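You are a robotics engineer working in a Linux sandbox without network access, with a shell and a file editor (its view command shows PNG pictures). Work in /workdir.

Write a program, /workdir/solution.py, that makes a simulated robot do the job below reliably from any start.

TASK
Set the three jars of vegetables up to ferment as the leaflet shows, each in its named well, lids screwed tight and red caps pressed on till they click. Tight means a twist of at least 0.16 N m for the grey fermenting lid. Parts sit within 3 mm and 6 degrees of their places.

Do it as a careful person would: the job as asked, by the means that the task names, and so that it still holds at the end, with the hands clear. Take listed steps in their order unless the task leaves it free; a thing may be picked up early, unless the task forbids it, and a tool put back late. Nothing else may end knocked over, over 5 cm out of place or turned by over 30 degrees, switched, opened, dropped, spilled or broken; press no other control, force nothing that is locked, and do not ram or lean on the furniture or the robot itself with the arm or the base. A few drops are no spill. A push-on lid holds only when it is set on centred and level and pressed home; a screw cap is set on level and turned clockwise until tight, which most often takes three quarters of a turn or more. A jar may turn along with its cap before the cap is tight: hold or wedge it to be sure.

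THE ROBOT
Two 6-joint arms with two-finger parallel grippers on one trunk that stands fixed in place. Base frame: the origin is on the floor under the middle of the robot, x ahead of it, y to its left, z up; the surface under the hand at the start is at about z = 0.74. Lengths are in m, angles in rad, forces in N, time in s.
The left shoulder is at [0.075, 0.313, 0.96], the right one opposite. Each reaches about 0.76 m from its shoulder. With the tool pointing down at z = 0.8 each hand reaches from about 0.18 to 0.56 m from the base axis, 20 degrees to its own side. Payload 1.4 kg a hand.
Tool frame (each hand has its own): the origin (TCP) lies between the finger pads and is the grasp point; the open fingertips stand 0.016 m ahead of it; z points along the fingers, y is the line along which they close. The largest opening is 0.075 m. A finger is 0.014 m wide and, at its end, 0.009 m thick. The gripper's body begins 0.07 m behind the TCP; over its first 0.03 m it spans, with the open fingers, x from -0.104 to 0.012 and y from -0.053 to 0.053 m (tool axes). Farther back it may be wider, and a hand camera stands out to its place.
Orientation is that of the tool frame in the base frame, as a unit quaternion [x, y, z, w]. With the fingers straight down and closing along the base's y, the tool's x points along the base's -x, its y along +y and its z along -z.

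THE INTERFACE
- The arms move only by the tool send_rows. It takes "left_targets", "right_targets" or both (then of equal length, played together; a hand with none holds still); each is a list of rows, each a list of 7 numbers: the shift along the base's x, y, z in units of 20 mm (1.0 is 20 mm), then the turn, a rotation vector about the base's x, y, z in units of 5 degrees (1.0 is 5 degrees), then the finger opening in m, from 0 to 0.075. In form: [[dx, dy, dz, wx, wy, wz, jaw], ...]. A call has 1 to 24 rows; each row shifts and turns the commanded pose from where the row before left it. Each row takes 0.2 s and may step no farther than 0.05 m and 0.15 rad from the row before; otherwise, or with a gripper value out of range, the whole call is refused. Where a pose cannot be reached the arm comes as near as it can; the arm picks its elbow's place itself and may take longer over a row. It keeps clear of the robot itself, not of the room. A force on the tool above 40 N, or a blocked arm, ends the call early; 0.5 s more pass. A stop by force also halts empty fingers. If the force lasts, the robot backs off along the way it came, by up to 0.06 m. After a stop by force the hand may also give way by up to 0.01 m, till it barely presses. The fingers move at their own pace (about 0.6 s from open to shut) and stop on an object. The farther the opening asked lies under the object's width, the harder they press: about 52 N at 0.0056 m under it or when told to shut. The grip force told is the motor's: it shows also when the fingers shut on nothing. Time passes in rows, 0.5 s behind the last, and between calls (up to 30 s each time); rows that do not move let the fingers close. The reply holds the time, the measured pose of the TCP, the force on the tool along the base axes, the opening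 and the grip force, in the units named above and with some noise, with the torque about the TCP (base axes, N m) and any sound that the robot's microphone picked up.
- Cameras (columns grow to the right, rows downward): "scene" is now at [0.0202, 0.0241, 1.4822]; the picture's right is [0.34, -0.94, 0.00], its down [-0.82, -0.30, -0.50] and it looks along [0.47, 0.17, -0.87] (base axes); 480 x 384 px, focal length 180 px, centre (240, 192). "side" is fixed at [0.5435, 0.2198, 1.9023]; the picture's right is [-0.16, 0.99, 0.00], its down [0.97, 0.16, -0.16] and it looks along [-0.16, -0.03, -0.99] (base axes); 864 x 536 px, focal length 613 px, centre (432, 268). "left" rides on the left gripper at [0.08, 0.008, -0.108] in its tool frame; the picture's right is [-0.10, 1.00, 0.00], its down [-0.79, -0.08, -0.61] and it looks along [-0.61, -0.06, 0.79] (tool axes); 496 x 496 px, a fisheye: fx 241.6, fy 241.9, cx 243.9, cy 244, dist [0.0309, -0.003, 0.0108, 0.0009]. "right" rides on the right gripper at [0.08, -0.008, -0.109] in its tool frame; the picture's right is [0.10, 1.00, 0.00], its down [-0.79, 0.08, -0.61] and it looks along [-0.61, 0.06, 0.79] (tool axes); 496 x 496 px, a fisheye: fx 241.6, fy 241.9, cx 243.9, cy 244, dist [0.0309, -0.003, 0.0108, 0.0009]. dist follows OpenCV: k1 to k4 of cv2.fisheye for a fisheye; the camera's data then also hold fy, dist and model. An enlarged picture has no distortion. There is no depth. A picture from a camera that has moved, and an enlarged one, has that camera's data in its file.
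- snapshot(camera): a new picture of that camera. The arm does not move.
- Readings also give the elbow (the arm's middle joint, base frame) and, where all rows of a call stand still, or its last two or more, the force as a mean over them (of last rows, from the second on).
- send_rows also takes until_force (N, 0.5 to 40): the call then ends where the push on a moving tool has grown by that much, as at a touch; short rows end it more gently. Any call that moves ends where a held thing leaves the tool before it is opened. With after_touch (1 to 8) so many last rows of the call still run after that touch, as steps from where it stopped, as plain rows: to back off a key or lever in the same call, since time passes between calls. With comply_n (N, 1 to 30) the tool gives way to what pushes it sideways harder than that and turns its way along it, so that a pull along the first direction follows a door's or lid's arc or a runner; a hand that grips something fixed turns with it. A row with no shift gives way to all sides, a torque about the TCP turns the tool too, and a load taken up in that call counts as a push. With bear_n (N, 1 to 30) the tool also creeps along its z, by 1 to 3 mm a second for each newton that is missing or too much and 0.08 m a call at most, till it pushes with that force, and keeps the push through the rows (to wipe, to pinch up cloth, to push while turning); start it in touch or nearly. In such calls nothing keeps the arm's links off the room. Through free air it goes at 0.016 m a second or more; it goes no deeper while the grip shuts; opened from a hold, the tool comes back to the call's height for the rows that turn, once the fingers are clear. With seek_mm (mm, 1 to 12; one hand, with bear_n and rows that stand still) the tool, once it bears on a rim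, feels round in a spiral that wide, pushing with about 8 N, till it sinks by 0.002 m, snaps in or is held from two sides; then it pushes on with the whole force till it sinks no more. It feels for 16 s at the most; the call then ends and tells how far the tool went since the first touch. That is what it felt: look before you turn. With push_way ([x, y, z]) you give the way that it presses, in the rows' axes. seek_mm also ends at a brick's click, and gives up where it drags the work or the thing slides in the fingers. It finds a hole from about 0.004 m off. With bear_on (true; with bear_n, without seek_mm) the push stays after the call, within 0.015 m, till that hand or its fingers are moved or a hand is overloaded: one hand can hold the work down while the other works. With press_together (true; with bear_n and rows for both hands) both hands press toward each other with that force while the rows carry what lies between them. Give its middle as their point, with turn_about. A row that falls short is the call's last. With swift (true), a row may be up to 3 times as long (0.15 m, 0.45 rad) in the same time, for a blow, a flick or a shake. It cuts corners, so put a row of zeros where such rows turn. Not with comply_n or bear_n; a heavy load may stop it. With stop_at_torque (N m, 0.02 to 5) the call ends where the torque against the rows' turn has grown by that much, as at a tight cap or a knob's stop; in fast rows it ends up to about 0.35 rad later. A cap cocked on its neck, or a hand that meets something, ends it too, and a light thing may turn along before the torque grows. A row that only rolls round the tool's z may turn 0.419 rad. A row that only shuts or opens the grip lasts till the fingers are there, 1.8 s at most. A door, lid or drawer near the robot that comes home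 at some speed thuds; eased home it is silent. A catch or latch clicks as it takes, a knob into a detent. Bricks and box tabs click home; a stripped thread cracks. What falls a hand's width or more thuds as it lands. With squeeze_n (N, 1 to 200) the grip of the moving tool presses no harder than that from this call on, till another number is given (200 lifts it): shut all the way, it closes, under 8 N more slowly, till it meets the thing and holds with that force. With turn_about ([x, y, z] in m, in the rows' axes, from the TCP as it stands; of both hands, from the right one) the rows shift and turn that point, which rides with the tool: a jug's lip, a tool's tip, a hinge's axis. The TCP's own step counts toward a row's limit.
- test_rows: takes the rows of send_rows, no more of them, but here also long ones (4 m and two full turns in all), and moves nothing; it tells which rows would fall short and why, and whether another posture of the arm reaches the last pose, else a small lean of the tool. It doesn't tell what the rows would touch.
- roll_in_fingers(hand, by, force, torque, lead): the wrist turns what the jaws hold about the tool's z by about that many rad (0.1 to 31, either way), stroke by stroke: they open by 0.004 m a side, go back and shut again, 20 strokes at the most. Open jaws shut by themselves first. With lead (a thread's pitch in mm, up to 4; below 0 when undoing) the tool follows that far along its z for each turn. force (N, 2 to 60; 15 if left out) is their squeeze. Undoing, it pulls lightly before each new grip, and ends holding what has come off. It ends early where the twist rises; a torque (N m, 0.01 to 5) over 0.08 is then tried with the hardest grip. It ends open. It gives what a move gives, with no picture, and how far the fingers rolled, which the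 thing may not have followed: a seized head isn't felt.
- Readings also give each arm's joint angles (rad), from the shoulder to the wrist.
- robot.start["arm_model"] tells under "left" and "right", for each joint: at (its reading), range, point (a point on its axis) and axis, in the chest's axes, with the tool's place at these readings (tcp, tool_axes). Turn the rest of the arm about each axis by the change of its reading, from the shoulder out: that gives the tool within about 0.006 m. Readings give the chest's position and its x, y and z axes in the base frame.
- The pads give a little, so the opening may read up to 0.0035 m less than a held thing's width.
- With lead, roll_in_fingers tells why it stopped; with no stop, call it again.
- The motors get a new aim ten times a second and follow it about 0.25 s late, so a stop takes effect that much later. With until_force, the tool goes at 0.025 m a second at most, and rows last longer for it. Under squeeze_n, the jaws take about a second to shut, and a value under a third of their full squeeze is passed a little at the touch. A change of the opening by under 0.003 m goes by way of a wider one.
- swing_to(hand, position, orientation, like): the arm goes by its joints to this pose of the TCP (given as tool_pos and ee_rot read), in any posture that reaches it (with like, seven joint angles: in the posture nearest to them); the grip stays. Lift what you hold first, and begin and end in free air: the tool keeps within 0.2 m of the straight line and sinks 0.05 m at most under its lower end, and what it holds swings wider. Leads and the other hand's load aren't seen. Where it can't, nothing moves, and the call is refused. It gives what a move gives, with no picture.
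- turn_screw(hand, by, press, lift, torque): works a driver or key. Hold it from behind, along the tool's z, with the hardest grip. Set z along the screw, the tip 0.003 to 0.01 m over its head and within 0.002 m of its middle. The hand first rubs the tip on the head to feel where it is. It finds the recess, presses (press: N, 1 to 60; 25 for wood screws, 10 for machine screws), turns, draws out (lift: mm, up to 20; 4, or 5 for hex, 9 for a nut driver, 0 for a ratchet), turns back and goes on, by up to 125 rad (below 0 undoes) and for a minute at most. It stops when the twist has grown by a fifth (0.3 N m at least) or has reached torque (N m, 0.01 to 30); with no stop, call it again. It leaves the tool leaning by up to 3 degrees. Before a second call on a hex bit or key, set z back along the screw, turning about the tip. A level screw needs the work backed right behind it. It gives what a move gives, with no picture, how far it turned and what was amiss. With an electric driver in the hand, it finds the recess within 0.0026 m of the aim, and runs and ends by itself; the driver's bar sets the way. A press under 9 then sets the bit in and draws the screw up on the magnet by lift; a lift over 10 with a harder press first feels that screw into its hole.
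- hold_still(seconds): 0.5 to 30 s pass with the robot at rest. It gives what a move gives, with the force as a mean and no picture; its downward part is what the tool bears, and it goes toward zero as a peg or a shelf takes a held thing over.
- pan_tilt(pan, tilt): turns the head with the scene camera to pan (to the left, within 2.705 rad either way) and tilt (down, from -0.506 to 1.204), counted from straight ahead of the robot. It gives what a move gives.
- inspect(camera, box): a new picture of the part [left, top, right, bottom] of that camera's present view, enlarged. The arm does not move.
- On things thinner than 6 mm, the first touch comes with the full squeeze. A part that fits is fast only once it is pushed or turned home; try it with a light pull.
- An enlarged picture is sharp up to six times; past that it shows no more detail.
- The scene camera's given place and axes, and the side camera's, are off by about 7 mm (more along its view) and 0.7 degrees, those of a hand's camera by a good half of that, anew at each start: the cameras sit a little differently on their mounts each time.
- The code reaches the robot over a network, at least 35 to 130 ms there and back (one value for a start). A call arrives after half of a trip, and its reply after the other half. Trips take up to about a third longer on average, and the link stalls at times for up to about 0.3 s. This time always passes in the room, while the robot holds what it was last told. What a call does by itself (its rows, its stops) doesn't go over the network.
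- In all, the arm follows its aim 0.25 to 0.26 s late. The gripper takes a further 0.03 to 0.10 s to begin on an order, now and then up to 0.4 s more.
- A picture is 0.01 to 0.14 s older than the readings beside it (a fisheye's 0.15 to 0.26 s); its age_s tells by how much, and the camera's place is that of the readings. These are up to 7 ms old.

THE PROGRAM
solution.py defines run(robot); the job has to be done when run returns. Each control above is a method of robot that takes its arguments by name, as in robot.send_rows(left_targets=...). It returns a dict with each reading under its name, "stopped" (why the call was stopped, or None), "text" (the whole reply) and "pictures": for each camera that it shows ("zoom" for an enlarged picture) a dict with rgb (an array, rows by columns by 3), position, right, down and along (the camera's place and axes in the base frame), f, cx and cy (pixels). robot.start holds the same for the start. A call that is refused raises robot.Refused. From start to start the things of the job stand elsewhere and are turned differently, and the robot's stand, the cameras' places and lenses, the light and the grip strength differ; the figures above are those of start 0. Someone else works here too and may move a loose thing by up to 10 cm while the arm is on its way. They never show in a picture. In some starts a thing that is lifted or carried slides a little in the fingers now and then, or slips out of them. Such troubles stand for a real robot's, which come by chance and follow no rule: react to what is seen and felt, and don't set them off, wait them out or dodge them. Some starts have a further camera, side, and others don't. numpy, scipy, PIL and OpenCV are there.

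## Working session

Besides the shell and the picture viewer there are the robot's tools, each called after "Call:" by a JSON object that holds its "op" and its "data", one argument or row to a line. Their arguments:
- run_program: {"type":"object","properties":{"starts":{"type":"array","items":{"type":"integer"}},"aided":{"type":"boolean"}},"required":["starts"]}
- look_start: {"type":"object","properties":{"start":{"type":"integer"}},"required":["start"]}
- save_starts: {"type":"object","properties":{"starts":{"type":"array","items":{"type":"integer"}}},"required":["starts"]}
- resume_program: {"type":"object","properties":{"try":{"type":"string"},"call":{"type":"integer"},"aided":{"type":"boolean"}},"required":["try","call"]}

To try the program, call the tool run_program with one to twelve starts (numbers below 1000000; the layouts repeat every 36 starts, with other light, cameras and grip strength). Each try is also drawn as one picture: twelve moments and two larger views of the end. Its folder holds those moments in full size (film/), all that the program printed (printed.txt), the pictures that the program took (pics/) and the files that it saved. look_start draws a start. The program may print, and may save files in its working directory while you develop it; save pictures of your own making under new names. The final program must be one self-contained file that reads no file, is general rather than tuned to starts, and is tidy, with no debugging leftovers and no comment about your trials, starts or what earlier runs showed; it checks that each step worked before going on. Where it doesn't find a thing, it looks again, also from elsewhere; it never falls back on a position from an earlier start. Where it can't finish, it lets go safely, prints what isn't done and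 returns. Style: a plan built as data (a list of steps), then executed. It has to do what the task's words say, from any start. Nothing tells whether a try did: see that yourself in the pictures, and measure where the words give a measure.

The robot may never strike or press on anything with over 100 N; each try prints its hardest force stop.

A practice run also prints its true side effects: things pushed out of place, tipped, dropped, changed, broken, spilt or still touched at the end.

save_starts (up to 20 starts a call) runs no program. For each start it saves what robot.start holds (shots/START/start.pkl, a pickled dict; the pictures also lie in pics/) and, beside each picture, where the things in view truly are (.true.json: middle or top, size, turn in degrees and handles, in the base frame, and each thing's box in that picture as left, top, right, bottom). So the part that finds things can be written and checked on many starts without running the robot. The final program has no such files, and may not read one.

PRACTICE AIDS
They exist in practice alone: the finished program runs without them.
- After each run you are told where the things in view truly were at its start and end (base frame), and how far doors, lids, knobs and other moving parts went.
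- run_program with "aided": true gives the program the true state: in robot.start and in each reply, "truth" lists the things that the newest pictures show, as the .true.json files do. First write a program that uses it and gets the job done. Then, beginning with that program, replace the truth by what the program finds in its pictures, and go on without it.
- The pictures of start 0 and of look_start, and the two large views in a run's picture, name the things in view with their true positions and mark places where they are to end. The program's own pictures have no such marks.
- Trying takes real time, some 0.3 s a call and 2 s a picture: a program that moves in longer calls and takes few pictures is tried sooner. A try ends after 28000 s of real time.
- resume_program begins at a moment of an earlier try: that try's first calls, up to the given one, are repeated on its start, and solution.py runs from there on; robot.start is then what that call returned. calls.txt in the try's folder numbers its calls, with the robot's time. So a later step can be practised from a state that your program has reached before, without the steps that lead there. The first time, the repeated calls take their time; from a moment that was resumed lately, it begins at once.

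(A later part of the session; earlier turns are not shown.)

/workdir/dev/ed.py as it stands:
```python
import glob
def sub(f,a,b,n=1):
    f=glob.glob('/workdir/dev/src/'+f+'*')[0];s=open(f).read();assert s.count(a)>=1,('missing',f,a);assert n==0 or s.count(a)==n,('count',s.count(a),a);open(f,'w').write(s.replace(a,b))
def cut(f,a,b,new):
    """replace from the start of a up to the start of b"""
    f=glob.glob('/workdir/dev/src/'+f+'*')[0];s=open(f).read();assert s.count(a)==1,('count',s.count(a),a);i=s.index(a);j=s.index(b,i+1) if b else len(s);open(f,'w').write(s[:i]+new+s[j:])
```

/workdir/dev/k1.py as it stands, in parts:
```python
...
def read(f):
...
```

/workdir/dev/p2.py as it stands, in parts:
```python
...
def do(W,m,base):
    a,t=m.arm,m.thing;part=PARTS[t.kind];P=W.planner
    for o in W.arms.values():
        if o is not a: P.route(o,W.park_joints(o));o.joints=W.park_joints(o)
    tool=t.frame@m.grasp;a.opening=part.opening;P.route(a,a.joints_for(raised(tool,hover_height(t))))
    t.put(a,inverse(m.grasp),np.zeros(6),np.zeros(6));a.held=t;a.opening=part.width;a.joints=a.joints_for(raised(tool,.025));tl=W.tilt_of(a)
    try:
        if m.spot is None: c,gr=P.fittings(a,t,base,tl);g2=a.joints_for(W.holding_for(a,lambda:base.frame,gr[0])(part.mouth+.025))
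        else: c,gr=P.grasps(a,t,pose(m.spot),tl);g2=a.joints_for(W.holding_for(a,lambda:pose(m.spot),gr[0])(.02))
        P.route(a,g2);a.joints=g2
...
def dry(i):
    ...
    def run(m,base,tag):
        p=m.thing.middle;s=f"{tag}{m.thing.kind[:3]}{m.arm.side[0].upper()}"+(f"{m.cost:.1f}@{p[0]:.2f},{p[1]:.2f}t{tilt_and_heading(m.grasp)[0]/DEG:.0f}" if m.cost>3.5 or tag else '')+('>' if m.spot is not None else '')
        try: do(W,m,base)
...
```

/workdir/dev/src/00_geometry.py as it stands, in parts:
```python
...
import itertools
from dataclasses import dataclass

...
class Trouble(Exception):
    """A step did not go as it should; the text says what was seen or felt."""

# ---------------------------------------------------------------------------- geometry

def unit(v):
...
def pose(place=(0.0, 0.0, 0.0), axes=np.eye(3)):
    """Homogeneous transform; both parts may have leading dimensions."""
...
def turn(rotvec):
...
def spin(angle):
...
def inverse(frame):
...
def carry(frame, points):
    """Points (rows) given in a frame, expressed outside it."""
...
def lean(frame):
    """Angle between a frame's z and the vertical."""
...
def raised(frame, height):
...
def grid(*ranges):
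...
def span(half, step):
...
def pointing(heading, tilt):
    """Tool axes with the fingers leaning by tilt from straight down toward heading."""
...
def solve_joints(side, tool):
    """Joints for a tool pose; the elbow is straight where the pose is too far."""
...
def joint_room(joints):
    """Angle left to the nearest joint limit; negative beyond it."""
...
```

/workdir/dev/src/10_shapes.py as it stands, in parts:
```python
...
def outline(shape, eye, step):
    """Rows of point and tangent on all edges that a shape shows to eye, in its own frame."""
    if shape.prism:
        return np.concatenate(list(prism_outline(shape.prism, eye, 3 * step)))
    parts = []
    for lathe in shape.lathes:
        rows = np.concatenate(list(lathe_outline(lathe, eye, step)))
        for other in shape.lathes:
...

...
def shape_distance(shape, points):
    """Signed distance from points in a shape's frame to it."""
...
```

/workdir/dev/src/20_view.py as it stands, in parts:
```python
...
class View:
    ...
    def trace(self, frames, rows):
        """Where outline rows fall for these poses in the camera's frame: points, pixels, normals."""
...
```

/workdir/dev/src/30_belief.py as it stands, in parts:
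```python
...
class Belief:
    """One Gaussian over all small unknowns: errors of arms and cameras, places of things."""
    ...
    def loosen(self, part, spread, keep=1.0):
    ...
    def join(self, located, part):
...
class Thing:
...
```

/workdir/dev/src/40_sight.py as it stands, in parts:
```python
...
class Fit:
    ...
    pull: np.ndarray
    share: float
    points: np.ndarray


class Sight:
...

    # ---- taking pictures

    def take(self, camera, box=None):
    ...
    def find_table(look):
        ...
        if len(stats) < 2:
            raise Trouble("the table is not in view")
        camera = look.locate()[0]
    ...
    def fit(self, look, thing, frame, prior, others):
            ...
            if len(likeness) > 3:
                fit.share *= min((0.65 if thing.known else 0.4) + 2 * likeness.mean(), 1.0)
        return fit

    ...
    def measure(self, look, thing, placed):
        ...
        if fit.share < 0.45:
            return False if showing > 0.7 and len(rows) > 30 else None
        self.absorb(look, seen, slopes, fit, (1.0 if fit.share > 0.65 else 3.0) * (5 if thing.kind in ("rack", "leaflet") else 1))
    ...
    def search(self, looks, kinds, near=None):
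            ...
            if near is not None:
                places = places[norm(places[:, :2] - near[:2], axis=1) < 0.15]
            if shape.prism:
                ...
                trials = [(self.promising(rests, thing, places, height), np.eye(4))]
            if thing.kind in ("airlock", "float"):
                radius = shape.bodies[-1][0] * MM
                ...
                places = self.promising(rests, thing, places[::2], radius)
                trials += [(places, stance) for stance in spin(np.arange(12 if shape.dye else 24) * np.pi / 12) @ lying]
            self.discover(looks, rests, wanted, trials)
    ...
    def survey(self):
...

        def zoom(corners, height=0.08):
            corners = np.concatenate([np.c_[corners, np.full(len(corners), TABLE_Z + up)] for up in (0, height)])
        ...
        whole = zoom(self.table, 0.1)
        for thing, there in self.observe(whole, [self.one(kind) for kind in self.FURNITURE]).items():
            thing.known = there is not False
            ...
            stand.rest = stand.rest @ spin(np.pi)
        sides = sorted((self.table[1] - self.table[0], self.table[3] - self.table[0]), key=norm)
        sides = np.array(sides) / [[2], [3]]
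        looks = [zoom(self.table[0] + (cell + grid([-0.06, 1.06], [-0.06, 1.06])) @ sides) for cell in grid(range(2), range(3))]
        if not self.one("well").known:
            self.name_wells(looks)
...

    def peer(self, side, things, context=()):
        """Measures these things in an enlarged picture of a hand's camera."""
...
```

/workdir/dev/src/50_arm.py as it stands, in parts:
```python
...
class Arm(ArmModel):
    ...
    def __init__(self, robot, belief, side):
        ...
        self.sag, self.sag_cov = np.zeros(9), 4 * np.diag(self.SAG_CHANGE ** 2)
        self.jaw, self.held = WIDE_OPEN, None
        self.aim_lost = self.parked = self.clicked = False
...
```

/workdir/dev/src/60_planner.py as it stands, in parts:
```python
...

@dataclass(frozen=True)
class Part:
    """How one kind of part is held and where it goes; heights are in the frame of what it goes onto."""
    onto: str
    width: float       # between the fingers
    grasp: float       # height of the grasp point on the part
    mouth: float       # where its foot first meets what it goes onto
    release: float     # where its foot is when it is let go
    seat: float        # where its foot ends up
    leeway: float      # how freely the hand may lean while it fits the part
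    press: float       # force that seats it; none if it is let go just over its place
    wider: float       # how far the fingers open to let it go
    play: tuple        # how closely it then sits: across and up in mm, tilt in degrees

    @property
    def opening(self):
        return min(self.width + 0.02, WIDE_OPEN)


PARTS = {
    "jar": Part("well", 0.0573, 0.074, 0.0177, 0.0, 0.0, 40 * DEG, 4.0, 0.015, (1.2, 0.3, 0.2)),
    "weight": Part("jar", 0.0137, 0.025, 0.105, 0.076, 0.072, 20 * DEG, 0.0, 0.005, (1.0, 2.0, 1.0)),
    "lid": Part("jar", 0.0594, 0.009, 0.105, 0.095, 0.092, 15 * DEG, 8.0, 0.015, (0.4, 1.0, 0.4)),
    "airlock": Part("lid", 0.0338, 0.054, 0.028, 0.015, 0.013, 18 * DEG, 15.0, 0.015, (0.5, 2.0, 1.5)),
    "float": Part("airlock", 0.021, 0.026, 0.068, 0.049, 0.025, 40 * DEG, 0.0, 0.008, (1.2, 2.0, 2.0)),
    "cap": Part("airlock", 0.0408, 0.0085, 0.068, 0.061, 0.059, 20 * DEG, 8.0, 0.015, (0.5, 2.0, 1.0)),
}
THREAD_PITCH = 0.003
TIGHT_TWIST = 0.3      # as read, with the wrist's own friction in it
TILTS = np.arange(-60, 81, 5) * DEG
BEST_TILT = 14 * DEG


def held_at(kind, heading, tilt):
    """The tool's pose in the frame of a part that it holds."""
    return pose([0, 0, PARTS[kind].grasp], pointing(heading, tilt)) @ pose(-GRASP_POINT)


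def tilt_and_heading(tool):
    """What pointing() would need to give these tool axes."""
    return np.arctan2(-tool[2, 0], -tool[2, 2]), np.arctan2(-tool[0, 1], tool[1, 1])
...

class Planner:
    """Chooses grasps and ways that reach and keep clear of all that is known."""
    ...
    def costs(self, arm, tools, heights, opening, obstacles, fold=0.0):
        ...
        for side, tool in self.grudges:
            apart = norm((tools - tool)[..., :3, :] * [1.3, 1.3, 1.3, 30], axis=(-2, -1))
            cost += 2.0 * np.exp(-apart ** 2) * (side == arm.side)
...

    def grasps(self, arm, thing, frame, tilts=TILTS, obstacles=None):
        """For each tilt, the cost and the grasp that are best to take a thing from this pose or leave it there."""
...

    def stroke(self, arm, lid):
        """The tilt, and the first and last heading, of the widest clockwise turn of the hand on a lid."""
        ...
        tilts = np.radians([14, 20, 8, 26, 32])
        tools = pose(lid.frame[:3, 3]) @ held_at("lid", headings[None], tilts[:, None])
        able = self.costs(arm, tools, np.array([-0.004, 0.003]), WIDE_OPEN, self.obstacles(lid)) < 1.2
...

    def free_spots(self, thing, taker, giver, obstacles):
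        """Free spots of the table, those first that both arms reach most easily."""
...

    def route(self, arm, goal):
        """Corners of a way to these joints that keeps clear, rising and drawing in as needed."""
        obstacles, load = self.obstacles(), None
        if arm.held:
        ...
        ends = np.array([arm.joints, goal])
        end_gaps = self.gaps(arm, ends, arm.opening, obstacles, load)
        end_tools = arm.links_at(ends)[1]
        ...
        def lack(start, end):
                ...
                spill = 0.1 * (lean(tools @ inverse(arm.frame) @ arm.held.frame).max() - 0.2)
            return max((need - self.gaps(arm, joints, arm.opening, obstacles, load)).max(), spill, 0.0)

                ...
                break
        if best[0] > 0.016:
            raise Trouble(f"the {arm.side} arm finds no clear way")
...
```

View /workdir/dev/m.png

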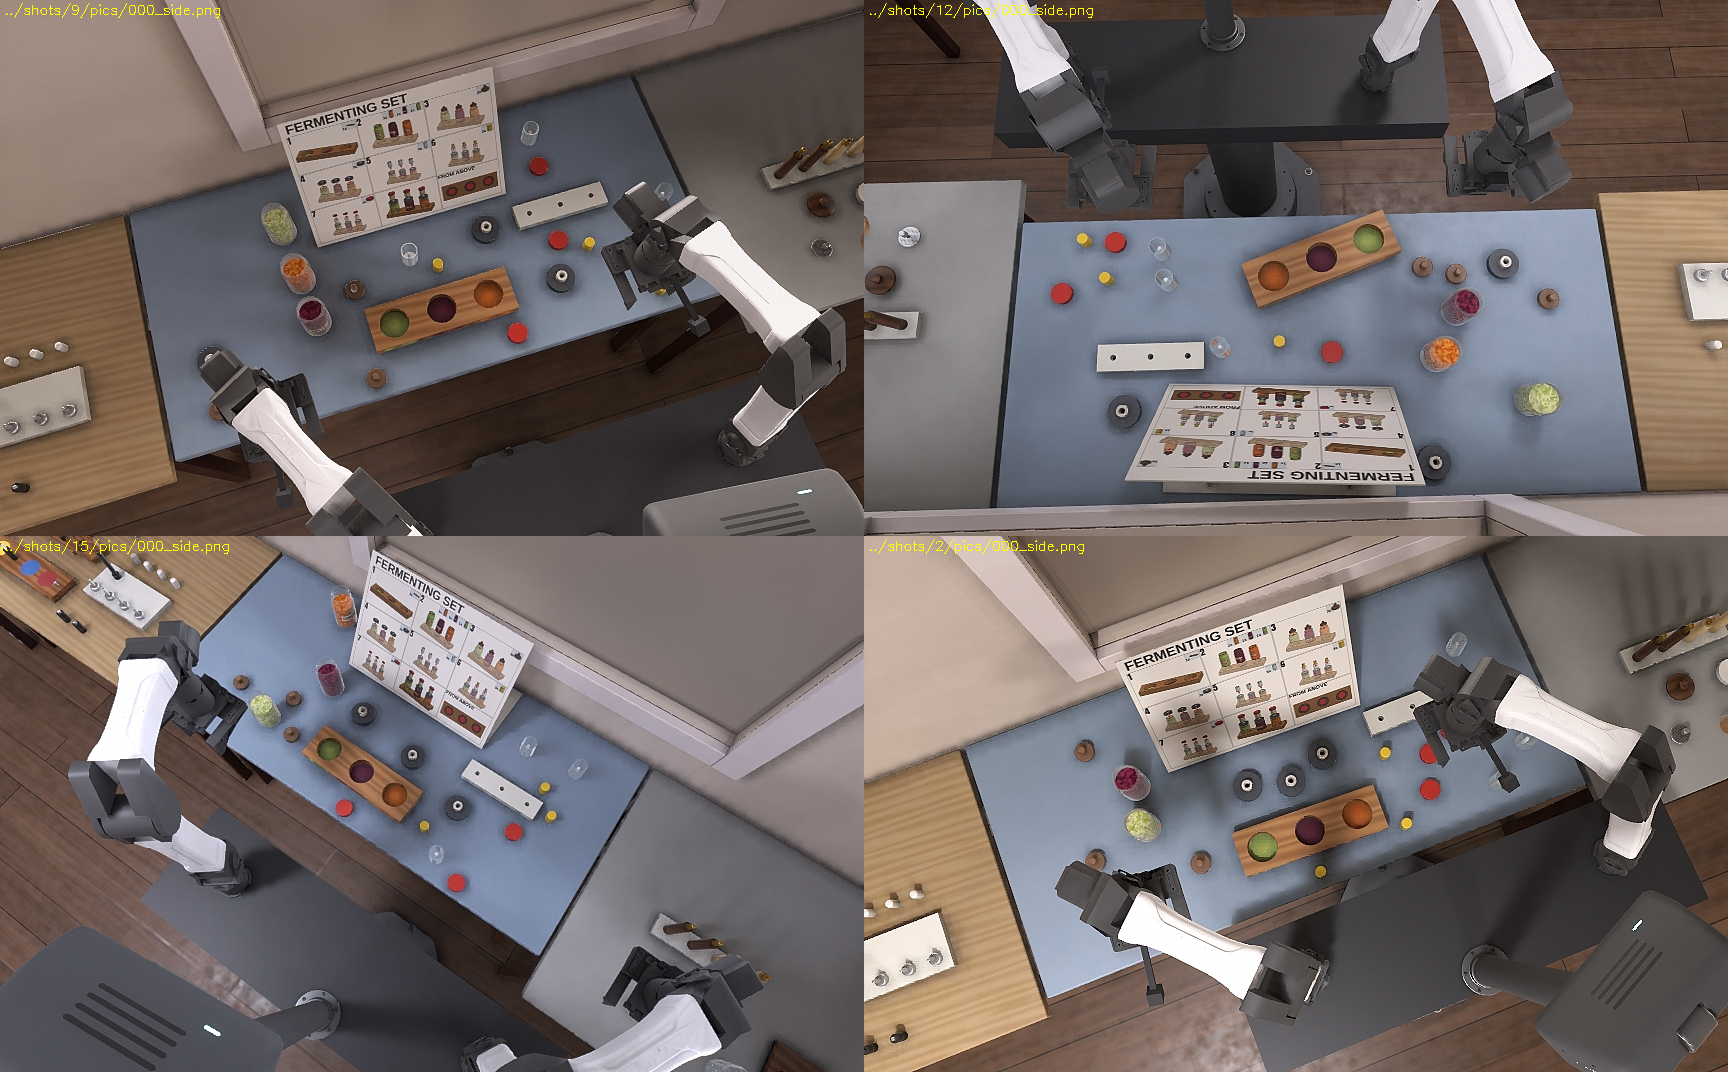

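```bash
cd /workdir/dev; python - <<'E'
from ed import *
sub('00',"from dataclasses import dataclass","from dataclasses import dataclass, replace")
sub('00','''# ---------------------------------------------------------------------------- geometry''','''class Moved(Trouble):
    """Something is not where it was, but its new place is known."""


class Hindered(Trouble):
    """The arm could not do as it should, and had better try another way."""


# ---------------------------------------------------------------------------- geometry''')
sub('50','raise Trouble(','raise Hindered(',3)
sub('50',"self.jaw, self.held = WIDE_OPEN, None","self.jaw, self.held, self.part = WIDE_OPEN, None, None")
cut('60',"@dataclass(frozen=True)\nclass Part:","class Planner:",'''@dataclass(frozen=True)
class Part:
    """How one kind of part is held and where it goes; heights are in the frame of what it goes onto."""
    kind: str
    onto: str
    width: float       # between the fingers
    grasp: float       # height of the grasp point on the part
    mouth: float       # where its foot first meets what it goes onto
    release: float     # where its foot is when it is pressed or let go
    seat: float        # where its foot ends up
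    leeway: float      # how freely the hand may lean while it fits the part
    press: float       # force that seats it; none if it is let go just over its place
    wider: float       # how far the fingers open to let it go
    play: tuple        # how closely it then sits: across and up in mm, tilt in degrees
    short: float = 0   # how far the grasp point stays short of the part's axis

    @property
    def opening(self):
        return min(self.width + 0.02, WIDE_OPEN)

    @property
    def hover(self):
        """How far over its grasp the open hand is clear of the part."""
        return max(SHAPES[self.kind].height - self.grasp, 0.016) + 0.024

    def held_at(self, heading, tilt):
        """The tool's pose in the frame of the part that it holds."""
        return spin(heading) @ pose([-self.short, 0, self.grasp], pointing(0.0, tilt)) @ pose(-GRASP_POINT)


PARTS = {part.kind: part for part in (
    Part("jar", "well", 0.0573, 0.074, 0.0177, 0.0, 0.0, 40 * DEG, 4.0, 0.015, (1.2, 0.3, 0.2)),
    Part("weight", "jar", 0.0137, 0.025, 0.105, 0.076, 0.072, 20 * DEG, 0.0, 0.005, (1.0, 1.0, 1.0)),
    Part("lid", "jar", 0.0594, 0.009, 0.105, 0.095, 0.092, 15 * DEG, 8.0, 0.015, (0.4, 1.0, 0.4)),
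    Part("airlock", "lid", 0.0338, 0.054, 0.028, 0.015, 0.013, 18 * DEG, 15.0, 0.015, (0.5, 1.5, 1.0)),
    Part("float", "airlock", 0.021, 0.026, 0.068, 0.050, 0.025, 30 * DEG, 0.0, 0.008, (1.5, 1.0, 1.0)),
    Part("cap", "airlock", 0.0408, 0.0085, 0.068, 0.061, 0.059, 20 * DEG, 8.0, 0.015, (0.5, 1.5, 1.0)))}
# At the end of its reach, the arm takes a part high up and with the very tips, just to bring it nearer.
FAR_GRIPS = {kind: replace(PARTS[kind], short=0.005, **grip) for kind, grip in (
    ("jar", {"grasp": 0.078}), ("weight", {}), ("lid", {"width": 0.022, "grasp": 0.024}),
    ("airlock", {"grasp": 0.062}), ("float", {}), ("cap", {}))}
THREAD_PITCH = 0.003
TIGHT_TWIST = 0.3      # as read, with the wrist's own friction in it
TILTS = np.arange(-60, 81, 5) * DEG
FAR_TILTS = np.arange(40, 81, 1.5) * DEG
BEST_TILT = 14 * DEG


def tilt_and_heading(tool):
    """What pointing() would need to give these tool axes."""
    return np.arctan2(-tool[2, 0], -tool[2, 2]), np.arctan2(-tool[0, 1], tool[1, 1])


@dataclass
class Move:
    """One carrying of a part: by which arm, held how, and to which spot of the table, if not home."""
    cost: float
    arm: Arm
    thing: Thing
    part: Part
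    grasp: np.ndarray
    spot: np.ndarray = None


''')
sub('60',"* [1.3, 1.3, 1.3, 30], axis","* [[1.3, 1.3, 1.3, 30], [1.3, 1.3, 1.3, 30], [1.3, 1.3, 1.3, 0]], axis")
cut('60',"    def grasps(","    def stroke(",'''    def grasps(self, arm, thing, frame, part=None, tilts=None, obstacles=None):
        """For each tilt, the cost and the grasp that are best to take a thing from this pose or leave it there."""
        part = part or PARTS[thing.kind]
        tilts = tilts if tilts is not None else FAR_TILTS if part.short else TILTS
        grasps = part.held_at(self.headings(arm, frame)[None], tilts[:, None])
        heights = np.linspace(0, part.hover, 3)
        cost = self.costs(arm, frame @ grasps, heights, part.opening, obstacles or self.obstacles(thing), 0.65)
        best = np.arange(len(tilts)), cost.argmin(1)
        return cost[best] + ((tilts - BEST_TILT) / (70 * DEG)) ** 2, grasps[best]

    def fittings(self, arm, thing, base, tilts=TILTS):
        """For each tilt, the cost and the grasp that are best to fit a part onto its base."""
        part = PARTS[thing.kind]
        grasps = part.held_at(self.headings(arm, base.frame)[None], tilts[:, None])
        low = max(part.release, part.mouth - part.grasp + 0.014)
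        heights = np.array([low, (low + part.mouth) / 2 + 0.012, part.mouth + 0.025])
        cost = self.costs(arm, base.frame @ grasps, heights, min(part.width + 0.012, WIDE_OPEN), self.obstacles(thing), 1.0)
        best = np.arange(len(tilts)), cost.argmin(1)
        return cost[best] + ((tilts - BEST_TILT) / part.leeway) ** 2, grasps[best]

''')
sub('60','held_at("lid", headings[None]','PARTS["lid"].held_at(headings[None]')
sub('60','raise Trouble(','raise Hindered(',2)
cut('60',"    def free_spots(","    def route(",'''    def free_spots(self, thing, taker, giver, obstacles, tilt=0.0):
        """Free spots of the table, those first that the taker and the giver, leaning so, reach most easily."""
        spots = self.sight.table_points(0.015, 0.05)
        away = [(spots - ARM_FOOT[arm.side]) * [1, 1, 0] for arm in (taker, giver)]
        before = spots - 0.15 * unit(away[1]) + (0.08 * np.cos(tilt) - 0.03) * UP
        room, camera_room = np.min([shape_distance(shape, carry(inverse(frame), np.r_[spots + 0.01 * UP, before]))
                                    for shape, frame in obstacles], 0).reshape(2, -1)
        room -= thing.shape.bodies[-1][0] * MM
        cost = 25 * (0.07 - room).clip(0) + 6 * (abs(norm(away[0], axis=1) - 0.41) - 0.07).clip(0)
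        cost += 3 * (abs(norm(away[1], axis=1) - 0.4 - 0.15 * tilt) - 0.08).clip(0)
        cost += 60 * (0.035 - camera_room).clip(0) * (tilt > 0.7)
        cost += 10 * (0.28 - spots[:, 0]).clip(0) + 0.5 * norm(spots - thing.middle, axis=1)
        chosen = []
        for index in np.argsort(cost):
            if room[index] > 0.022 and len(chosen) < 8 and all(norm(spots[index] - spot) > 0.05 for spot in chosen):
                chosen.append(spots[index])
        return chosen

    def relays(self, giver, thing, part, picks, taker, onward=0.0, later=()):
        """Moves that take a thing, with these costs and grasps, to spots where the taker can get it."""
        tilt = tilt_and_heading(picks[1][picks[0].argmin()])[0]
        for spot in self.free_spots(thing, taker, giver, self.obstacles(thing) + list(later), tilt):
            again = (self.grasps(taker, thing, pose(spot), obstacles=later)[0] + onward).min()
            there = picks[0] + self.grasps(giver, thing, pose(spot), part)[0]
            yield Move(there.min() + again, giver, thing, part, picks[1][there.argmin()], spot)

    def best_move(self, things, base):
        """The easiest next move toward having one of these like things on the base."""
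        arms, part = list(self.sight.arms.values()), PARTS[things[0].kind]
        fits = {arm: self.fittings(arm, things[0], base) for arm in arms}
        taker = min(arms, key=lambda arm: fits[arm][0].min())
        if things[0].parent is base:
            cost, grasps = fits[taker]
            return Move(cost.min(), taker, things[0], part, grasps[cost.argmin()])
        moves, picks = [], {}
        for thing, arm in itertools.product(things, arms):
            cost, grasps = picks[arm, thing, part] = self.grasps(arm, thing, thing.frame)
            both = cost + fits[arm][0]
            moves.append(Move(both.min(), arm, thing, part, grasps[both.argmin()]))
            if cost.min() > 2.0 and lean(thing.frame) < 1:
                cost, grasps = self.grasps(arm, thing, thing.frame, FAR_GRIPS[part.kind])
                picks[arm, thing, FAR_GRIPS[part.kind]] = cost + 0.7, grasps
        onward = fits[taker][0] + 1.0 + 0.6 * (part.kind == "airlock")
        for way, pick in sorted(picks.items(), key=lambda entry: entry[1][0].min()):
            if pick[0].min() + onward.min() < min(move.cost for move in moves):
                moves += self.relays(*way, pick, taker, onward)
        return min(moves, key=lambda move: move.cost)

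    def way_out(self, thing):
        """A move that takes a thing from where the growing stacks would hem it in, if it needs one."""
        arms, later = list(self.sight.arms.values()), self.obstacles_later(thing)
        hemmed = min(self.grasps(arm, thing, thing.frame, obstacles=later)[0].min() for arm in arms)
        if hemmed < 1.6:
            return None
        moves = [move for arm in arms for picks in [self.grasps(arm, thing, thing.frame)] if picks[0].min() < hemmed - 0.8
                 for move in self.relays(arm, thing, PARTS[thing.kind], picks, self.sight.arms["left"], later=later)]
        return min((move for move in moves if move.cost < hemmed), key=lambda move: move.cost, default=None)

    def viewpoint(self, point):
        """An arm and a pose of its tool from which the hand's camera looks down on a point of the table."""
        best = np.inf, None, None
        for arm in self.sight.arms.values():
            tilts = np.radians([15, 25, 5, 35, 45, -5, -15])
            tools = pose(point, pointing(self.headings(arm, pose(point))[None], tilts[:, None])) @ pose(-0.2 * UP)
            cost = self.costs(arm, tools, np.array([-0.02, 0.0]), WIDE_OPEN, self.obstacles(), 0.5) + abs(tilts[:, None] - BEST_TILT)
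            best = min(best, (cost.min(), arm, tools.reshape(-1, 4, 4)[cost.argmin()]), key=lambda choice: choice[0])
        return best[1:]

''')
sub('60',"    def route(self, arm, goal):","    def route(self, arm, goal, tolerance=0.016):")
sub('60',"obstacles, load = self.obstacles(), None","obstacles, opening, load = self.obstacles(), max(arm.opening, arm.jaw), None")
sub('60',"self.gaps(arm, ends, arm.opening,","self.gaps(arm, ends, opening,")
sub('60',"self.gaps(arm, joints, arm.opening,","self.gaps(arm, joints, opening,")
sub('60',"if best[0] > 0.016:","if best[0] > tolerance:")
# ---- sight
sub('40',"    share: float\n    points: np.ndarray\n","    share: float\n    points: np.ndarray\n    likeness: float = 0.0\n")
sub('40','''                fit.share *= min((0.65 if thing.known else 0.4) + 2 * likeness.mean(), 1.0)
''','''                fit.likeness = likeness.mean()
                fit.share *= min((0.65 if thing.known else 0.4) + 2 * fit.likeness, 1.0)
''')
sub('40',"return False if showing > 0.7 and len(rows) > 30 else None","return False if showing > 0.7 and len(rows) > 30 and fit.share * fit.likeness < 0.15 else None")
sub('40','''    # ---- taking pictures
''','''    def cells(self, across, along):
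        """The corners of the table's parts, when it is divided so; they overlap a little."""
        sides = sorted((self.table[1] - self.table[0], self.table[3] - self.table[0]), key=norm)
        sides = np.array(sides) / [[across], [along]]
        cells = grid(range(across), range(along))[:, None] + grid([-0.06, 1.06], [-0.06, 1.06])
        return np.insert(self.table[0] + cells @ sides, 2, TABLE_Z, axis=-1)

    def onto_furniture(self, points):
        """Points of the table, lifted onto the stand or the rack where they lie under one."""
        for thing, frame in self.placed():
            if thing.kind in ("stand", "rack"):
                under = shape_distance(thing.shape, carry(inverse(frame), points + 0.008 * UP)) < 0
                points = points + under[:, None] * thing.shape.height * UP
        return points

    # ---- taking pictures
''')
sub('40','''            if shape.prism:
                trials = [(places, stance)''','''            if not shape.prism:
                places = self.onto_furniture(places)
            if shape.prism:
                trials = [(places, stance)''')
sub('40','''            if not shape.prism:
                places = self.onto_furniture(places)
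            if shape.prism:
                trials = [(places, stance) for stance in spin(span(0.7 if thing.kind == "leaflet" else np.pi / 2, 0.05))]
            else:
''','''            if shape.prism:
                trials = [(places, stance) for stance in spin(span(0.7 if thing.kind == "leaflet" else np.pi / 2, 0.05))]
            else:
                places = self.onto_furniture(places)
''')
sub('40','''            if thing.kind in ("airlock", "float"):''','''            if thing.kind in ("jar", "airlock", "float"):''')
sub('40',"np.arange(12 if shape.dye else 24)",'np.arange(12 if thing.kind == "float" else 24)')
cut('40','''        def zoom(corners, height=0.08):''','''        for thing, there in self.observe(whole''','''        def zoom(corners):
            return self.take("scene", self.box_round("scene", carry(inverse(camera), np.r_[corners, corners + 0.08 * UP]), 70))

        whole = zoom(self.cells(1, 1)[0])
''')
cut('40','''        sides = sorted((self.table[1] - self.table[0], self.table[3] - self.table[0]), key=norm)
        sides = np.array(sides) / [[2], [3]]''','''        if not self.one("well").known''','''        looks = [zoom(corners) for corners in self.cells(2, 3)]
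''')
sub('40','''    def peer(self, side''','''    def comb(self, side, corners):
        """Looks for all that is missing in a hand's enlarged picture of a part of the table."""
        self.glance(side)
        camera = self.arms[side].locate_camera()[0]
        look = self.hand_look(side, self.box_round(side, carry(inverse(camera), corners), 120))
        self.search([look], self.PARTS, corners.mean(0))

    def peer(self, side''')
sub('40',"axis=1) < 0.15]","axis=1) < 0.2]")
E
cat > src/70_job.py <<'E'
# ---------------------------------------------------------------------------- the job

@dataclass
class Step:
    """One entry of the plan: a method of the Worker, and for "fit" the part and its jar."""
    action: str
    kind: str = ""
    vegetable: str = ""
    tries: int = 0
    done: bool = False

    def __str__(self):
        return f"{self.kind} for the {self.vegetable}" if self.kind else self.action.replace("_", " ")


def make_plan():
    """The leaflet's steps in its order, each for the three jars."""
    def fit(*kinds):
        return [Step("fit", kind, vegetable) for kind in kinds for vegetable in VEGETABLES]

    return [Step("look_round"), Step("make_room"), *fit("jar", "weight", "lid"),
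            Step("make_room"), *fit("airlock", "float", "cap"), Step("look_round")]


def fills_grip(arm):
    return abs(arm.opening - arm.part.width + 0.001) < 0.004


def is_tight(twists):
    return sum(twist > TIGHT_TWIST for twist in twists) >= 2 or max(twists, default=0) > 1.6 * TIGHT_TWIST


def seat_on(thing, base):
    """Where a thing's foot is in the frame of its base."""
    return (inverse(base.frame) @ thing.frame)[:3, 3]


def is_inside(thing, base):
    """Whether a part has passed the mouth of its base."""
    foot = seat_on(thing, base)
    return norm(foot[:2]) < 0.006 and foot[2] < PARTS[thing.kind].mouth - 0.0045


def in_grip(arm, height):
    """A point of the held part's axis, in the tool's frame."""
    return carry(inverse(arm.frame) @ arm.held.frame, height * UP)


def tilt_of(arm):
    """How the hand leans when the part that it holds is upright."""
    axis = (inverse(arm.frame) @ arm.held.frame)[:3, 2]
    return np.array([np.arctan2(-axis[0], -axis[2])])


def holding_for(arm, base, grasp):
    """A function that gives the tool pose which has the held part's foot so high on base()."""
    def tool(height):
        seat = inverse(arm.frame) @ arm.held.frame
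        mismatch = (grasp @ seat)[:2, :2]
        twirl = np.arctan2(mismatch[1, 0] - mismatch[0, 1], np.trace(mismatch))
        return base() @ pose(height * UP) @ spin(twirl) @ inverse(seat)
    return tool


class Worker:
    """Carries out the steps of the plan, checking each by sight and by feel."""

    MOST_TRIES = 10

    def __init__(self, robot):
        self.robot, belief = robot, Belief()
        self.arms = {side: Arm(robot, belief, side) for side in ARM_FOOT}
        self.sight = Sight(robot, belief, self.arms)
        self.planner = Planner(self.sight)
        self.trouble, self.last_aim, self.last_base = None, None, None
        self.fumbles, self.excused, self.combed_for = 0, set(), set()

    # ---- getting about

    @staticmethod
    def park_joints(arm):
        way = np.sign(ARM_FOOT[arm.side][1])
        return solve_joints(arm.side, pose([0.1, 0.62 * way, 1.02], pointing(1.45 * way, 0.25)))

    def park(self, arm):
        if not arm.parked:
            goal = self.park_joints(arm)
            arm.travel([goal] if self.sight.table is None else self.planner.route(arm, goal, np.inf))
            arm.parked = True

    def go_over(self, arm, aim, thing=None):
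        """Takes a hand to the pose aim(), pausing higher up for a look while its place is vague."""
        for other in self.arms.values():
            if other is not arm:
                self.park(other)
        self.last_aim = arm.side, aim()
        for height in (0.1, 0.05):
            if thing and arm.doubt(arm.joints_for(aim()), thing) > 0.006:
                inward = unit((ARM_FOOT[arm.side] - aim()[:3, 3]) * [1, 1, 0])
                stops = arm.joints_for(pose(height * UP + np.arange(0, 0.2, 0.02)[:, None] * inward) @ aim())
                stops = stops[joint_room(stops) > 0.05]
                if len(stops):
                    gaps = self.planner.gaps(arm, stops, WIDE_OPEN, self.planner.obstacles())
                    arm.travel(self.planner.route(arm, stops[gaps.clip(None, 0.015).argmax()]))
                    self.sight.glance(arm.side)
        arm.travel(self.planner.route(arm, arm.joints_for(aim())))

    # ---- looking

    def lost(self):
        return {thing for thing in self.sight.things if thing.kind in PARTS and not thing.known}

    def look_round(self, step=None):
        """Looks the table over with the head's camera and, for what that does not show, with the hands'."""
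        for arm in self.arms.values():
            self.park(arm)
        if self.sight.table is None or not self.sight.one("well").known:
            self.robot.pan_tilt(pan=0.25 + 0.1 * np.sin(2.0 * step.tries - 2.0) if step else 0.25, tilt=0.9)
            self.robot.hold_still(seconds=0.5)
        self.sight.survey()
        if self.lost() - self.combed_for:
            self.combed_for = self.lost()
            last_seen = next(iter(self.lost())).pivot[:3, 3]
            for corners in sorted(self.sight.cells(2, 5), key=lambda corners: norm(corners.mean(0) - last_seen)):
                arm, tool = self.planner.viewpoint(corners.mean(0))
                if arm and self.lost():
                    arm.jaw = WIDE_OPEN
                    self.go_over(arm, lambda: tool)
                    self.sight.comb(arm.side, corners)
            self.combed_for = self.lost()

    def check_loose(self, arm, thing):
        """Makes sure from where the hand hovers that a thing and its neighbours are there, and measures it closely."""
        before = thing.middle
        look, verdicts = self.sight.glance(arm.side)
        said = self.sight.peer(arm.side, [thing])[thing], verdicts.get(thing)
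        if said[0] is False or said == (None, False):
            self.sight.lose(thing)
            self.sight.search([look], [thing.kind], before)
            if not thing.known:
                self.sight.mirages.append((thing.kind, before))
            raise (Moved if thing.known else Trouble)(f"the {thing.kind} is not where it was")
        gone = {other for other, there in verdicts.items() if there is False and other.is_loose()} - self.excused - {thing}
        if gone:
            self.excused |= gone
            raise Trouble(f"a {gone.pop().kind} is not where it was")
        if norm(thing.middle - before) > 0.012:
            raise Moved(f"the {thing.kind} has shifted")

    def check_base(self, arm, base):
        """Makes sure that what the held part goes onto is there, and measures both closely."""
        verdicts = self.sight.glance(arm.side)[1]
        closely = self.sight.peer(arm.side, [base, arm.held])
        if closely[base] is False and not verdicts.get(base):
            if base.kind == "airlock":
                self.sight.lose(base)
            if base.kind == "airlock" or not verdicts.get(self.sight.one("stand")):
                raise Trouble(f"the {base.kind} is not where it was")
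        if closely[arm.held] is False and not verdicts.get(arm.held):
            raise Trouble(f"the {arm.held.kind} has turned in the fingers")

    def check_seat(self, arm, thing, base, strict):
        """Looks whether a part that was let go sits in its place."""
        part = PARTS[thing.kind]
        seen = self.sight.peer(arm.side, [thing], [base])[thing]
        for height in (part.seat, part.mouth - 0.012, part.mouth):
            if not seen:
                thing.put(base, pose(height * UP), spreads(2, 3, 3), spreads(2, 3, 4))
                seen = self.sight.glance(arm.side)[1].get(thing)
        if not seen:
            self.leave_on(thing, base, part.seat)
        if seen is False and thing.kind in ("airlock", "float", "cap"):
            self.sight.lose(thing)
            raise Trouble(f"the {thing.kind} is not on the {base.kind}")
        seat = inverse(base.frame) @ thing.frame
        aside, over = norm(carry(seat, thing.shape.height / 2 * UP)[:2]), seat[2, 3] - part.seat
        if over > 0.008 or strict and (over > 0.0025 or lean(seat) > 4.5 * DEG or aside > 0.0024 and thing.kind == "weight"):
            raise Moved(f"the {thing.kind} sits {aside / MM:.1f} mm aside, {over / MM:.1f} mm high and leans {lean(seat) / DEG:.0f} degrees")
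        thing.home = True

    # ---- taking and leaving

    def pick(self, move):
        arm, thing, part = move.arm, move.thing, move.part
        opening = part.opening if thing.is_loose() else min(part.width + part.wider + 0.004, WIDE_OPEN)

        def grasp(height=0.0):
            return raised(thing.frame @ move.grasp, height)

        arm.jaw = opening if arm.side in self.sight.aimed else WIDE_OPEN
        self.go_over(arm, lambda: grasp(part.hover), thing)
        if arm.side not in self.sight.aimed:
            self.sight.aim_camera(arm)
        if arm.jaw != opening:
            arm.grip(opening)
        if thing.is_loose():
            self.check_loose(arm, thing)
        else:
            self.sight.glance(arm.side)
        arm.settle(grasp(part.hover), GRASP_POINT, 3 * MM)
        arm.glide(grasp(0.002))
        if self.sight.peer(arm.side, [thing])[thing] is False and thing.is_loose():
            self.sight.lose(thing)
            raise Trouble(f"the {thing.kind} is not between the fingers")
        arm.settle(grasp(), GRASP_POINT, 1.3 * MM)
        self.take_up(arm, thing, part)
        self.fumbles = 0

    @staticmethod
    def take_up(arm, thing, part):
        """Shuts the fingers on a thing, which squares it up between the pads."""
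        arm.part = part
        arm.grip(0.0)
        if not fills_grip(arm):
            raise Hindered(f"the fingers shut to {arm.opening:.4f} m on the {thing.kind}")
        seat = inverse(arm.frame) @ thing.frame
        axis = seat[:3, 2]
        square = turn(np.cross(axis, unit(axis * [1, 0, 1]))) @ seat[:3, :3]
        point = carry(seat, part.grasp * UP) * [1, 0, 1]
        thing.put(arm, pose(point, square) @ pose(-part.grasp * UP),
                  np.array([1.0 * MM, 0.4 * MM, 1.0 * MM, 0.6 * DEG, 0.6 * DEG, 0.6 * DEG]),
                  np.array([5 * MM, 0.3 * MM, 5 * MM, 0.5 * DEG, 8 * DEG, 0.5 * DEG]), point)
        arm.held = thing

    @staticmethod
    def let_go(arm, wider):
        arm.held = None
        arm.grip(min(arm.part.width + wider, WIDE_OPEN))

    def leave_on(self, thing, base, height):
        """Takes a part to rest on its base, which may have shifted under it."""
        if base.kind == "jar":
            self.sight.belief.loosen(base.part, spreads(1.2, 0, 0))
        thing.put(base, pose(height * UP), spreads(*PARTS[thing.kind].play), spreads(2, 4, 3))

    def set_on_table(self, arm, spot):
        thing = arm.held
        grasp = self.planner.grasps(arm, thing, pose(spot), arm.part, tilt_of(arm))[1][0]
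        tool = holding_for(arm, lambda: pose(spot), grasp)
        arm.rise(0.025)
        self.go_over(arm, lambda: tool(0.02))
        self.sight.glance(arm.side)
        self.sight.peer(arm.side, [thing])
        arm.glide(tool(0.004))
        arm.settle(tool(0.004), in_grip(arm, 0), 3 * MM)
        for _ in range(3):
            if thing.frame[2, 3] > TABLE_Z + 0.0005 and arm.felt()[0][2] < 6:
                arm.shift(-(thing.frame[2, 3] - TABLE_Z + 0.001) * UP, in_grip(arm, 0), free=False)
        self.sight.lay(thing, pose([*thing.frame[:2, 3], TABLE_Z]), 2)
        self.let_go(arm, 0.02)
        arm.rise(arm.part.hover)
        if self.sight.peer(arm.side, [thing])[thing] is False:
            self.sight.lose(thing)
            raise Trouble(f"the {thing.kind} does not stand where it was set")

    def put_down(self, arm):
        """Sets what a hand holds on the handiest free spot."""
        thing, tilt = arm.held, tilt_of(arm)
        spots = self.planner.free_spots(thing, arm, arm, self.planner.obstacles(), tilt[0])
        self.set_on_table(arm, min(spots, key=lambda spot: self.planner.grasps(arm, thing, pose(spot), arm.part, tilt)[0][0]))

    def make_room(self, step):
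        """Moves the parts that the hands could not get at once the jars and what goes on them stand in the way."""
        for thing in self.sight.things:
            move = thing.is_loose() and self.planner.way_out(thing)
            if move:
                self.pick(move)
                self.set_on_table(move.arm, move.spot)

    # ---- fitting

    def lower_in(self, arm, base, tool):
        """Lines the held part up over the mouth of its base and lowers it in, anew if it catches on the rim."""
        thing, part = arm.held, arm.part
        over, inside = part.mouth + 0.004, max(part.mouth - 0.007, part.release)
        for _ in range(5):
            arm.glide(tool(over))
            for _ in range(3):
                before = tool(over)
                self.sight.peer(arm.side, [base, thing])
                arm.settle(tool(over), in_grip(arm, 0), 1.1 * MM)
                if norm(carry(tool(over) - before, in_grip(arm, 0))) < 1.5 * MM:
                    break
            for _ in range(2):
                arm.shift(carry(tool(inside) - arm.frame, in_grip(arm, 0)), in_grip(arm, 0), free=False)
                if seat_on(thing, base)[2] < inside + 0.002:
                    return arm.glide(tool(part.release), 0.006, free=False)
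                if arm.felt()[0][2] > 6:
                    break
        raise Hindered(f"the {thing.kind} does not go onto the {base.kind}")

    @staticmethod
    def turning(arm, angles):
        """Joints that turn the held lid clockwise by these angles along its thread."""
        axis = pose(arm.held.frame[:3, 3])
        return arm.joints_for(raised(axis @ spin(-angles) @ inverse(axis) @ arm.frame, -THREAD_PITCH * angles / (2 * np.pi)))

    def screw_down(self, arm, jar):
        """Turns the lid stroke by stroke until it is tight, pressing the jar into its well so that it stays."""
        tilt, first, last = self.planner.stroke(arm, arm.held)
        turned, twists = 0.0, []
        while True:
            arm.rest()
            room = (tilt_and_heading(arm.frame)[1] - last + 0.5) % (2 * np.pi) - 0.5
            angles = np.arange(0, max(room, 0) + 0.045, 0.09)
            path, row = self.turning(arm, angles), 0
            while row + 1 < len(path) and not is_tight(twists):
                late = turned + angles[row] > 5 or max(twists, default=0) > TIGHT_TWIST / 2
                start, row = row, min(row + (5 if late else 10), len(path) - 1)
                arm.drive(path[start:row + 1], False, 30.0 if late else 14.0)
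                twists.append(arm.felt()[1][2])
            arm.bear(0.0, path[row])
            turned += angles[row]
            if is_tight(twists):
                return
            if turned > 6 * np.pi:
                raise Trouble("the lid does not get tight")
            self.regrip(arm, jar, arm.part.held_at(first, tilt))

    def regrip(self, arm, jar, grasp):
        """Lets the lid go, turns the open hand back round it and takes it again."""
        lid, part = arm.held, arm.part
        axis = pose(lid.frame[:3, 3])
        self.leave_on(lid, jar, seat_on(lid, jar)[2])
        self.let_go(arm, WIDE_OPEN)
        (tilt, heading), (new_tilt, new_heading) = (tilt_and_heading(frame) for frame in (arm.frame, grasp))
        headings = heading + np.linspace(0, (new_heading - heading + 0.5) % (2 * np.pi) - 0.5, 12)
        arm.travel(arm.joints_for(axis @ part.held_at(headings, np.linspace(tilt, new_tilt, 12))))
        self.sight.peer(arm.side, [lid])
        arm.settle(pose(lid.frame[:3, 3]) @ grasp, GRASP_POINT, 1.3 * MM)
        self.take_up(arm, lid, part)

    def drive_home(self, arm, base, tool):
        """Seats a part that has passed the mouth of its base: by screwing, by pressing or by centring it to drop."""
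        thing, part, touching = arm.held, arm.part, arm.joints
        if thing.kind == "lid":
            arm.bear(part.press, touching)
            return self.screw_down(arm, base)
        if thing.kind == "cap":
            for force in (8.0, 14.0, 20.0, 26.0, 32.0):
                if not arm.clicked:
                    arm.bear(force, touching)
        elif part.press:
            for force in (part.press / 2, part.press):
                arm.bear(force, touching)
        if part.press:
            arm.rest()
        self.sight.peer(arm.side, [base, thing])
        if not part.press:
            for _ in range(2):
                arm.settle(tool(part.release), in_grip(arm, thing.shape.height / 2), 0.8 * MM)
        if seat_on(thing, base)[2] > part.release + 0.004:
            raise Trouble(f"the {thing.kind} does not go home")

    def base_of(self, kind, vegetable):
        onto = PARTS[kind].onto
        return self.sight.one("well", vegetable) if onto == "well" else self.sitting(onto, vegetable)

    def sitting(self, kind, vegetable):
        """The part of this kind that sits on a vegetable's stack, if there is one."""
        base = self.base_of(kind, vegetable)
        return next((thing for thing in self.sight.all(kind) if base and thing.parent is base), None)

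    def fetch(self, step, base):
        """Takes the step's part in hand, by way of the table where no arm can do it all; gives that arm."""
        for _ in range(4):
            sitting = self.sitting(step.kind, step.vegetable)
            things = [sitting] if sitting else [thing for thing in self.sight.all(step.kind)
                                                if thing.is_loose() and thing.colour in (step.kind, step.vegetable)]
            if not things:
                if step.tries % 4 == 2:
                    self.combed_for, self.sight.mirages = set(), []
                raise Trouble(f"no {step.kind} is to be seen")
            move = self.planner.best_move(things, base)
            if not np.isfinite(move.cost):
                break
            self.pick(move)
            if move.spot is None:
                return move.arm
            self.set_on_table(move.arm, move.spot)
        raise Trouble(f"no {step.kind} is within reach")

    def fit(self, step):
        """Puts one part in its place."""
        base = self.last_base = self.base_of(step.kind, step.vegetable)
        arm = self.busy_arm()
        if arm and (arm.part != PARTS[step.kind] or arm.held.colour not in (step.kind, step.vegetable) or self.fumbles > 1):
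            self.put_down(arm)
        arm = self.busy_arm() or self.fetch(step, base)
        thing, part, arm.clicked = arm.held, arm.part, False
        if is_inside(thing, base):
            tool = holding_for(arm, lambda: base.frame, inverse(base.frame) @ arm.frame)
            if thing.kind == "lid":
                arm.drive(self.turning(arm, -np.arange(0, 0.9, 0.09)), False, 14.0)
        else:
            arm.rise(0.025)
            cost, grasps = self.planner.fittings(arm, thing, base, tilt_of(arm))
            if not np.isfinite(cost[0]):
                raise Trouble(f"the {thing.kind} cannot be fitted as it is held")
            tool = holding_for(arm, lambda: base.frame, grasps[0])
            self.go_over(arm, lambda: tool(part.mouth + 0.025), base)
            self.check_base(arm, base)
            self.lower_in(arm, base, tool)
        self.drive_home(arm, base, tool)
        self.leave_on(thing, base, part.seat)
        self.let_go(arm, part.wider)
        arm.rise(part.hover + 0.01)
        self.check_seat(arm, thing, base, strict=step.tries < self.MOST_TRIES / 2)
        if thing.kind == "cap" and not arm.clicked and step.tries < 3:
            thing.home = False
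            raise Moved("the cap did not click")

    # ---- going through the plan

    def busy_arm(self):
        return next((arm for arm in self.arms.values() if arm.held), None)

    def free_hand(self, arm):
        """Finds out what a hand still holds, leaves a part that is in its place there, and draws the hand up."""
        thing, base = arm.held, self.last_base
        if thing:
            arm.grip(0.0)
            if not fills_grip(arm):
                self.sight.lose(thing)
                self.last_aim = arm.held = None
            elif base and base.is_known() and base.kind == arm.part.onto and arm.part.press and is_inside(thing, base):
                self.leave_on(thing, base, seat_on(thing, base)[2])
                arm.held = None
        if not arm.held and not arm.jaw and arm.opening > 0.003:
            arm.grip(min(arm.opening + arm.part.wider, WIDE_OPEN))
        arm.rise(0.045)

    def recover(self):
        """After trouble: takes the hands out of the work and, if they are empty, looks everything over."""
        trouble, self.trouble = self.trouble, None
        for arm in self.arms.values():
            if not arm.parked:
                self.free_hand(arm)
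        if isinstance(trouble, Hindered) and self.last_aim:
            self.planner.grudges.append(self.last_aim)
        self.fumbles += 1
        if not self.busy_arm() and self.sight.one("well").known:
            self.look_round()

    def is_done(self, step):
        if not step.kind:
            return step.done
        thing = self.sitting(step.kind, step.vegetable)
        return bool(thing and thing.home)

    def next_step(self, plan):
        """The first step that is still to do and can be done: all that comes before it on its jar is done."""
        given_up = set()
        for step in plan:
            if not self.is_done(step) and step.vegetable not in given_up:
                if step.tries < self.MOST_TRIES:
                    return step
                if not self.sight.one("well").known:
                    break
                given_up |= {step.vegetable} - {""}
        return None

    def attempt(self, step):
        step.tries += 1
        try:
            if self.trouble:
                return self.recover()
            getattr(self, step.action)(step)
            step.done = True
        except (Trouble, self.robot.Refused, ArithmeticError, LookupError, ValueError, cv2.error) as trouble:
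            print(f"{step}: {trouble}")
            self.trouble = None if isinstance(trouble, Moved) else trouble

    def finish(self):
        """Sets down what is still held and takes the hands clear."""
        for arm in self.arms.values():
            for _ in range(3):
                try:
                    if self.trouble and not arm.parked:
                        self.free_hand(arm)
                    if arm.held:
                        self.put_down(arm)
                    self.park(arm)
                    break
                except (Trouble, self.robot.Refused, ValueError) as trouble:
                    print(f"clearing the {arm.side} hand: {trouble}")
                    self.trouble = trouble


def run(robot):
    plan, worker = make_plan(), Worker(robot)
    while step := worker.next_step(plan):
        worker.attempt(step)
    worker.finish()
    undone = [str(step) for step in plan if step.kind and not worker.is_done(step)]
    print("Not done: " + ", ".join(undone) if undone else "All three jars are set up.")
E
python - <<'E'
s=open('p2.py').read()
s=s.replace("part=PARTS[t.kind];P","part=m.part;P").replace("hover_height(t)","part.hover").replace("W.tilt_of","tilt_of").replace("W.holding_for","holding_for").replace("P.grasps(a,t,pose(m.spot),tl)","P.grasps(a,t,pose(m.spot),part,tl)").replace("a.opening=part.opening;","a.opening=a.jaw=part.opening;").replace("a.opening=part.width;","a.opening=part.width;a.jaw=0;a.part=part;")
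s=s.replace("('>' if m.spot","('*' if m.part.short else '')+('>' if m.spot")
open('p2.py','w').write(s)
E
(python p2.py 0 1 2 3 4 6 7 8 > o1.txt 2>&1 &) ; python p2.py 9 11 12 13 14 15 16 17 > o2.txt 2>&1; sleep 5; cat o1.txt o2.txt
```

```text
0 [] jarL jarL jarL weiL weiL weiL lidL lidL lidL airL airL airR floL floL floR capL capL capR 27s
1 [] jarL jarL jarL weiL weiL weiL lidL lidL lidL> lidL airL airL airR> airL floL floL floR capL capL capL 35s
2 ['rack'] jarL jarL jarL weiL weiL weiL> weiL lidL lidL lidL airL airR> airL airR floL floL floL capL capL 26s
3 [] jarL jarL jarL weiL weiL weiL lidL lidL lidR airL airR airR floR> floL floR floR capL capL capR 29s
4 [] jarL jarL jarL weiL weiL weiL lidL lidL lidL airL airR airR> airL floL floL floR capL capL capL 37s
6 [] jarL jarL jarL weiL weiL weiL> weiL lidL lidL lidL> lidL airL airL airR floL floL floR capL capL capR> capL 35s
7 [] jarL jarL jarL weiL weiL weiL lidL lidL lidL airL airR airR floL floR floR capL capL capR> capL 26s
8 [] jarL jarL jarL weiL weiL weiL lidL lidL lidR> lidL airL airR airR> airL floR floL floR> floL capL capL capL 30s
9 [] jarL jarL jarL weiL weiL weiL lidL lidR> lidL lidR> lidL airL airR> airL airR5.6@0.80,-0.18t67*> airL floR> floL floR> floL floL capL capR> capL capR> capL 52s
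11 [] jarL jarL jarL weiL weiL weiL lidL lidL lidL airL airL airR floL floL floR capL capR> capL capR 31s
12 [] jarL jarL jarL weiL weiL weiL lidL lidR> lidL lidL5.3@0.78,0.37t60*> lidL airL airL airL floL floR> floL floR capL capL capR> capL 33s
13 [] jarL jarL jarL weiL weiL weiL lidL lidL lidL> lidL airL airR> airL airR floL floL floL capL capL capL 32s
14 [] jarL jarL jarL weiL weiL weiL lidL lidL lidL> lidL airR> airL airR airR> airL floL floL floR capL capL capR 36s
15 [] jarL jarL jarL> jarL weiL weiL weiL lidL lidL lidL airL airR> airL airR> airL floL floR> floL floR> floL capL capL capR> capL 38s
16 [] jarL jarL jarL weiL weiL weiL lidL lidL lidL airR> airL airR> airL airR> airL floL floL floL capL capL capR> capL 33s
17 [] jarL jarL jarL weiL weiL weiL> weiL lidL lidL lidL airL airL airR> airL floL floR> floL floR> floL capL capR> capL 33s
```

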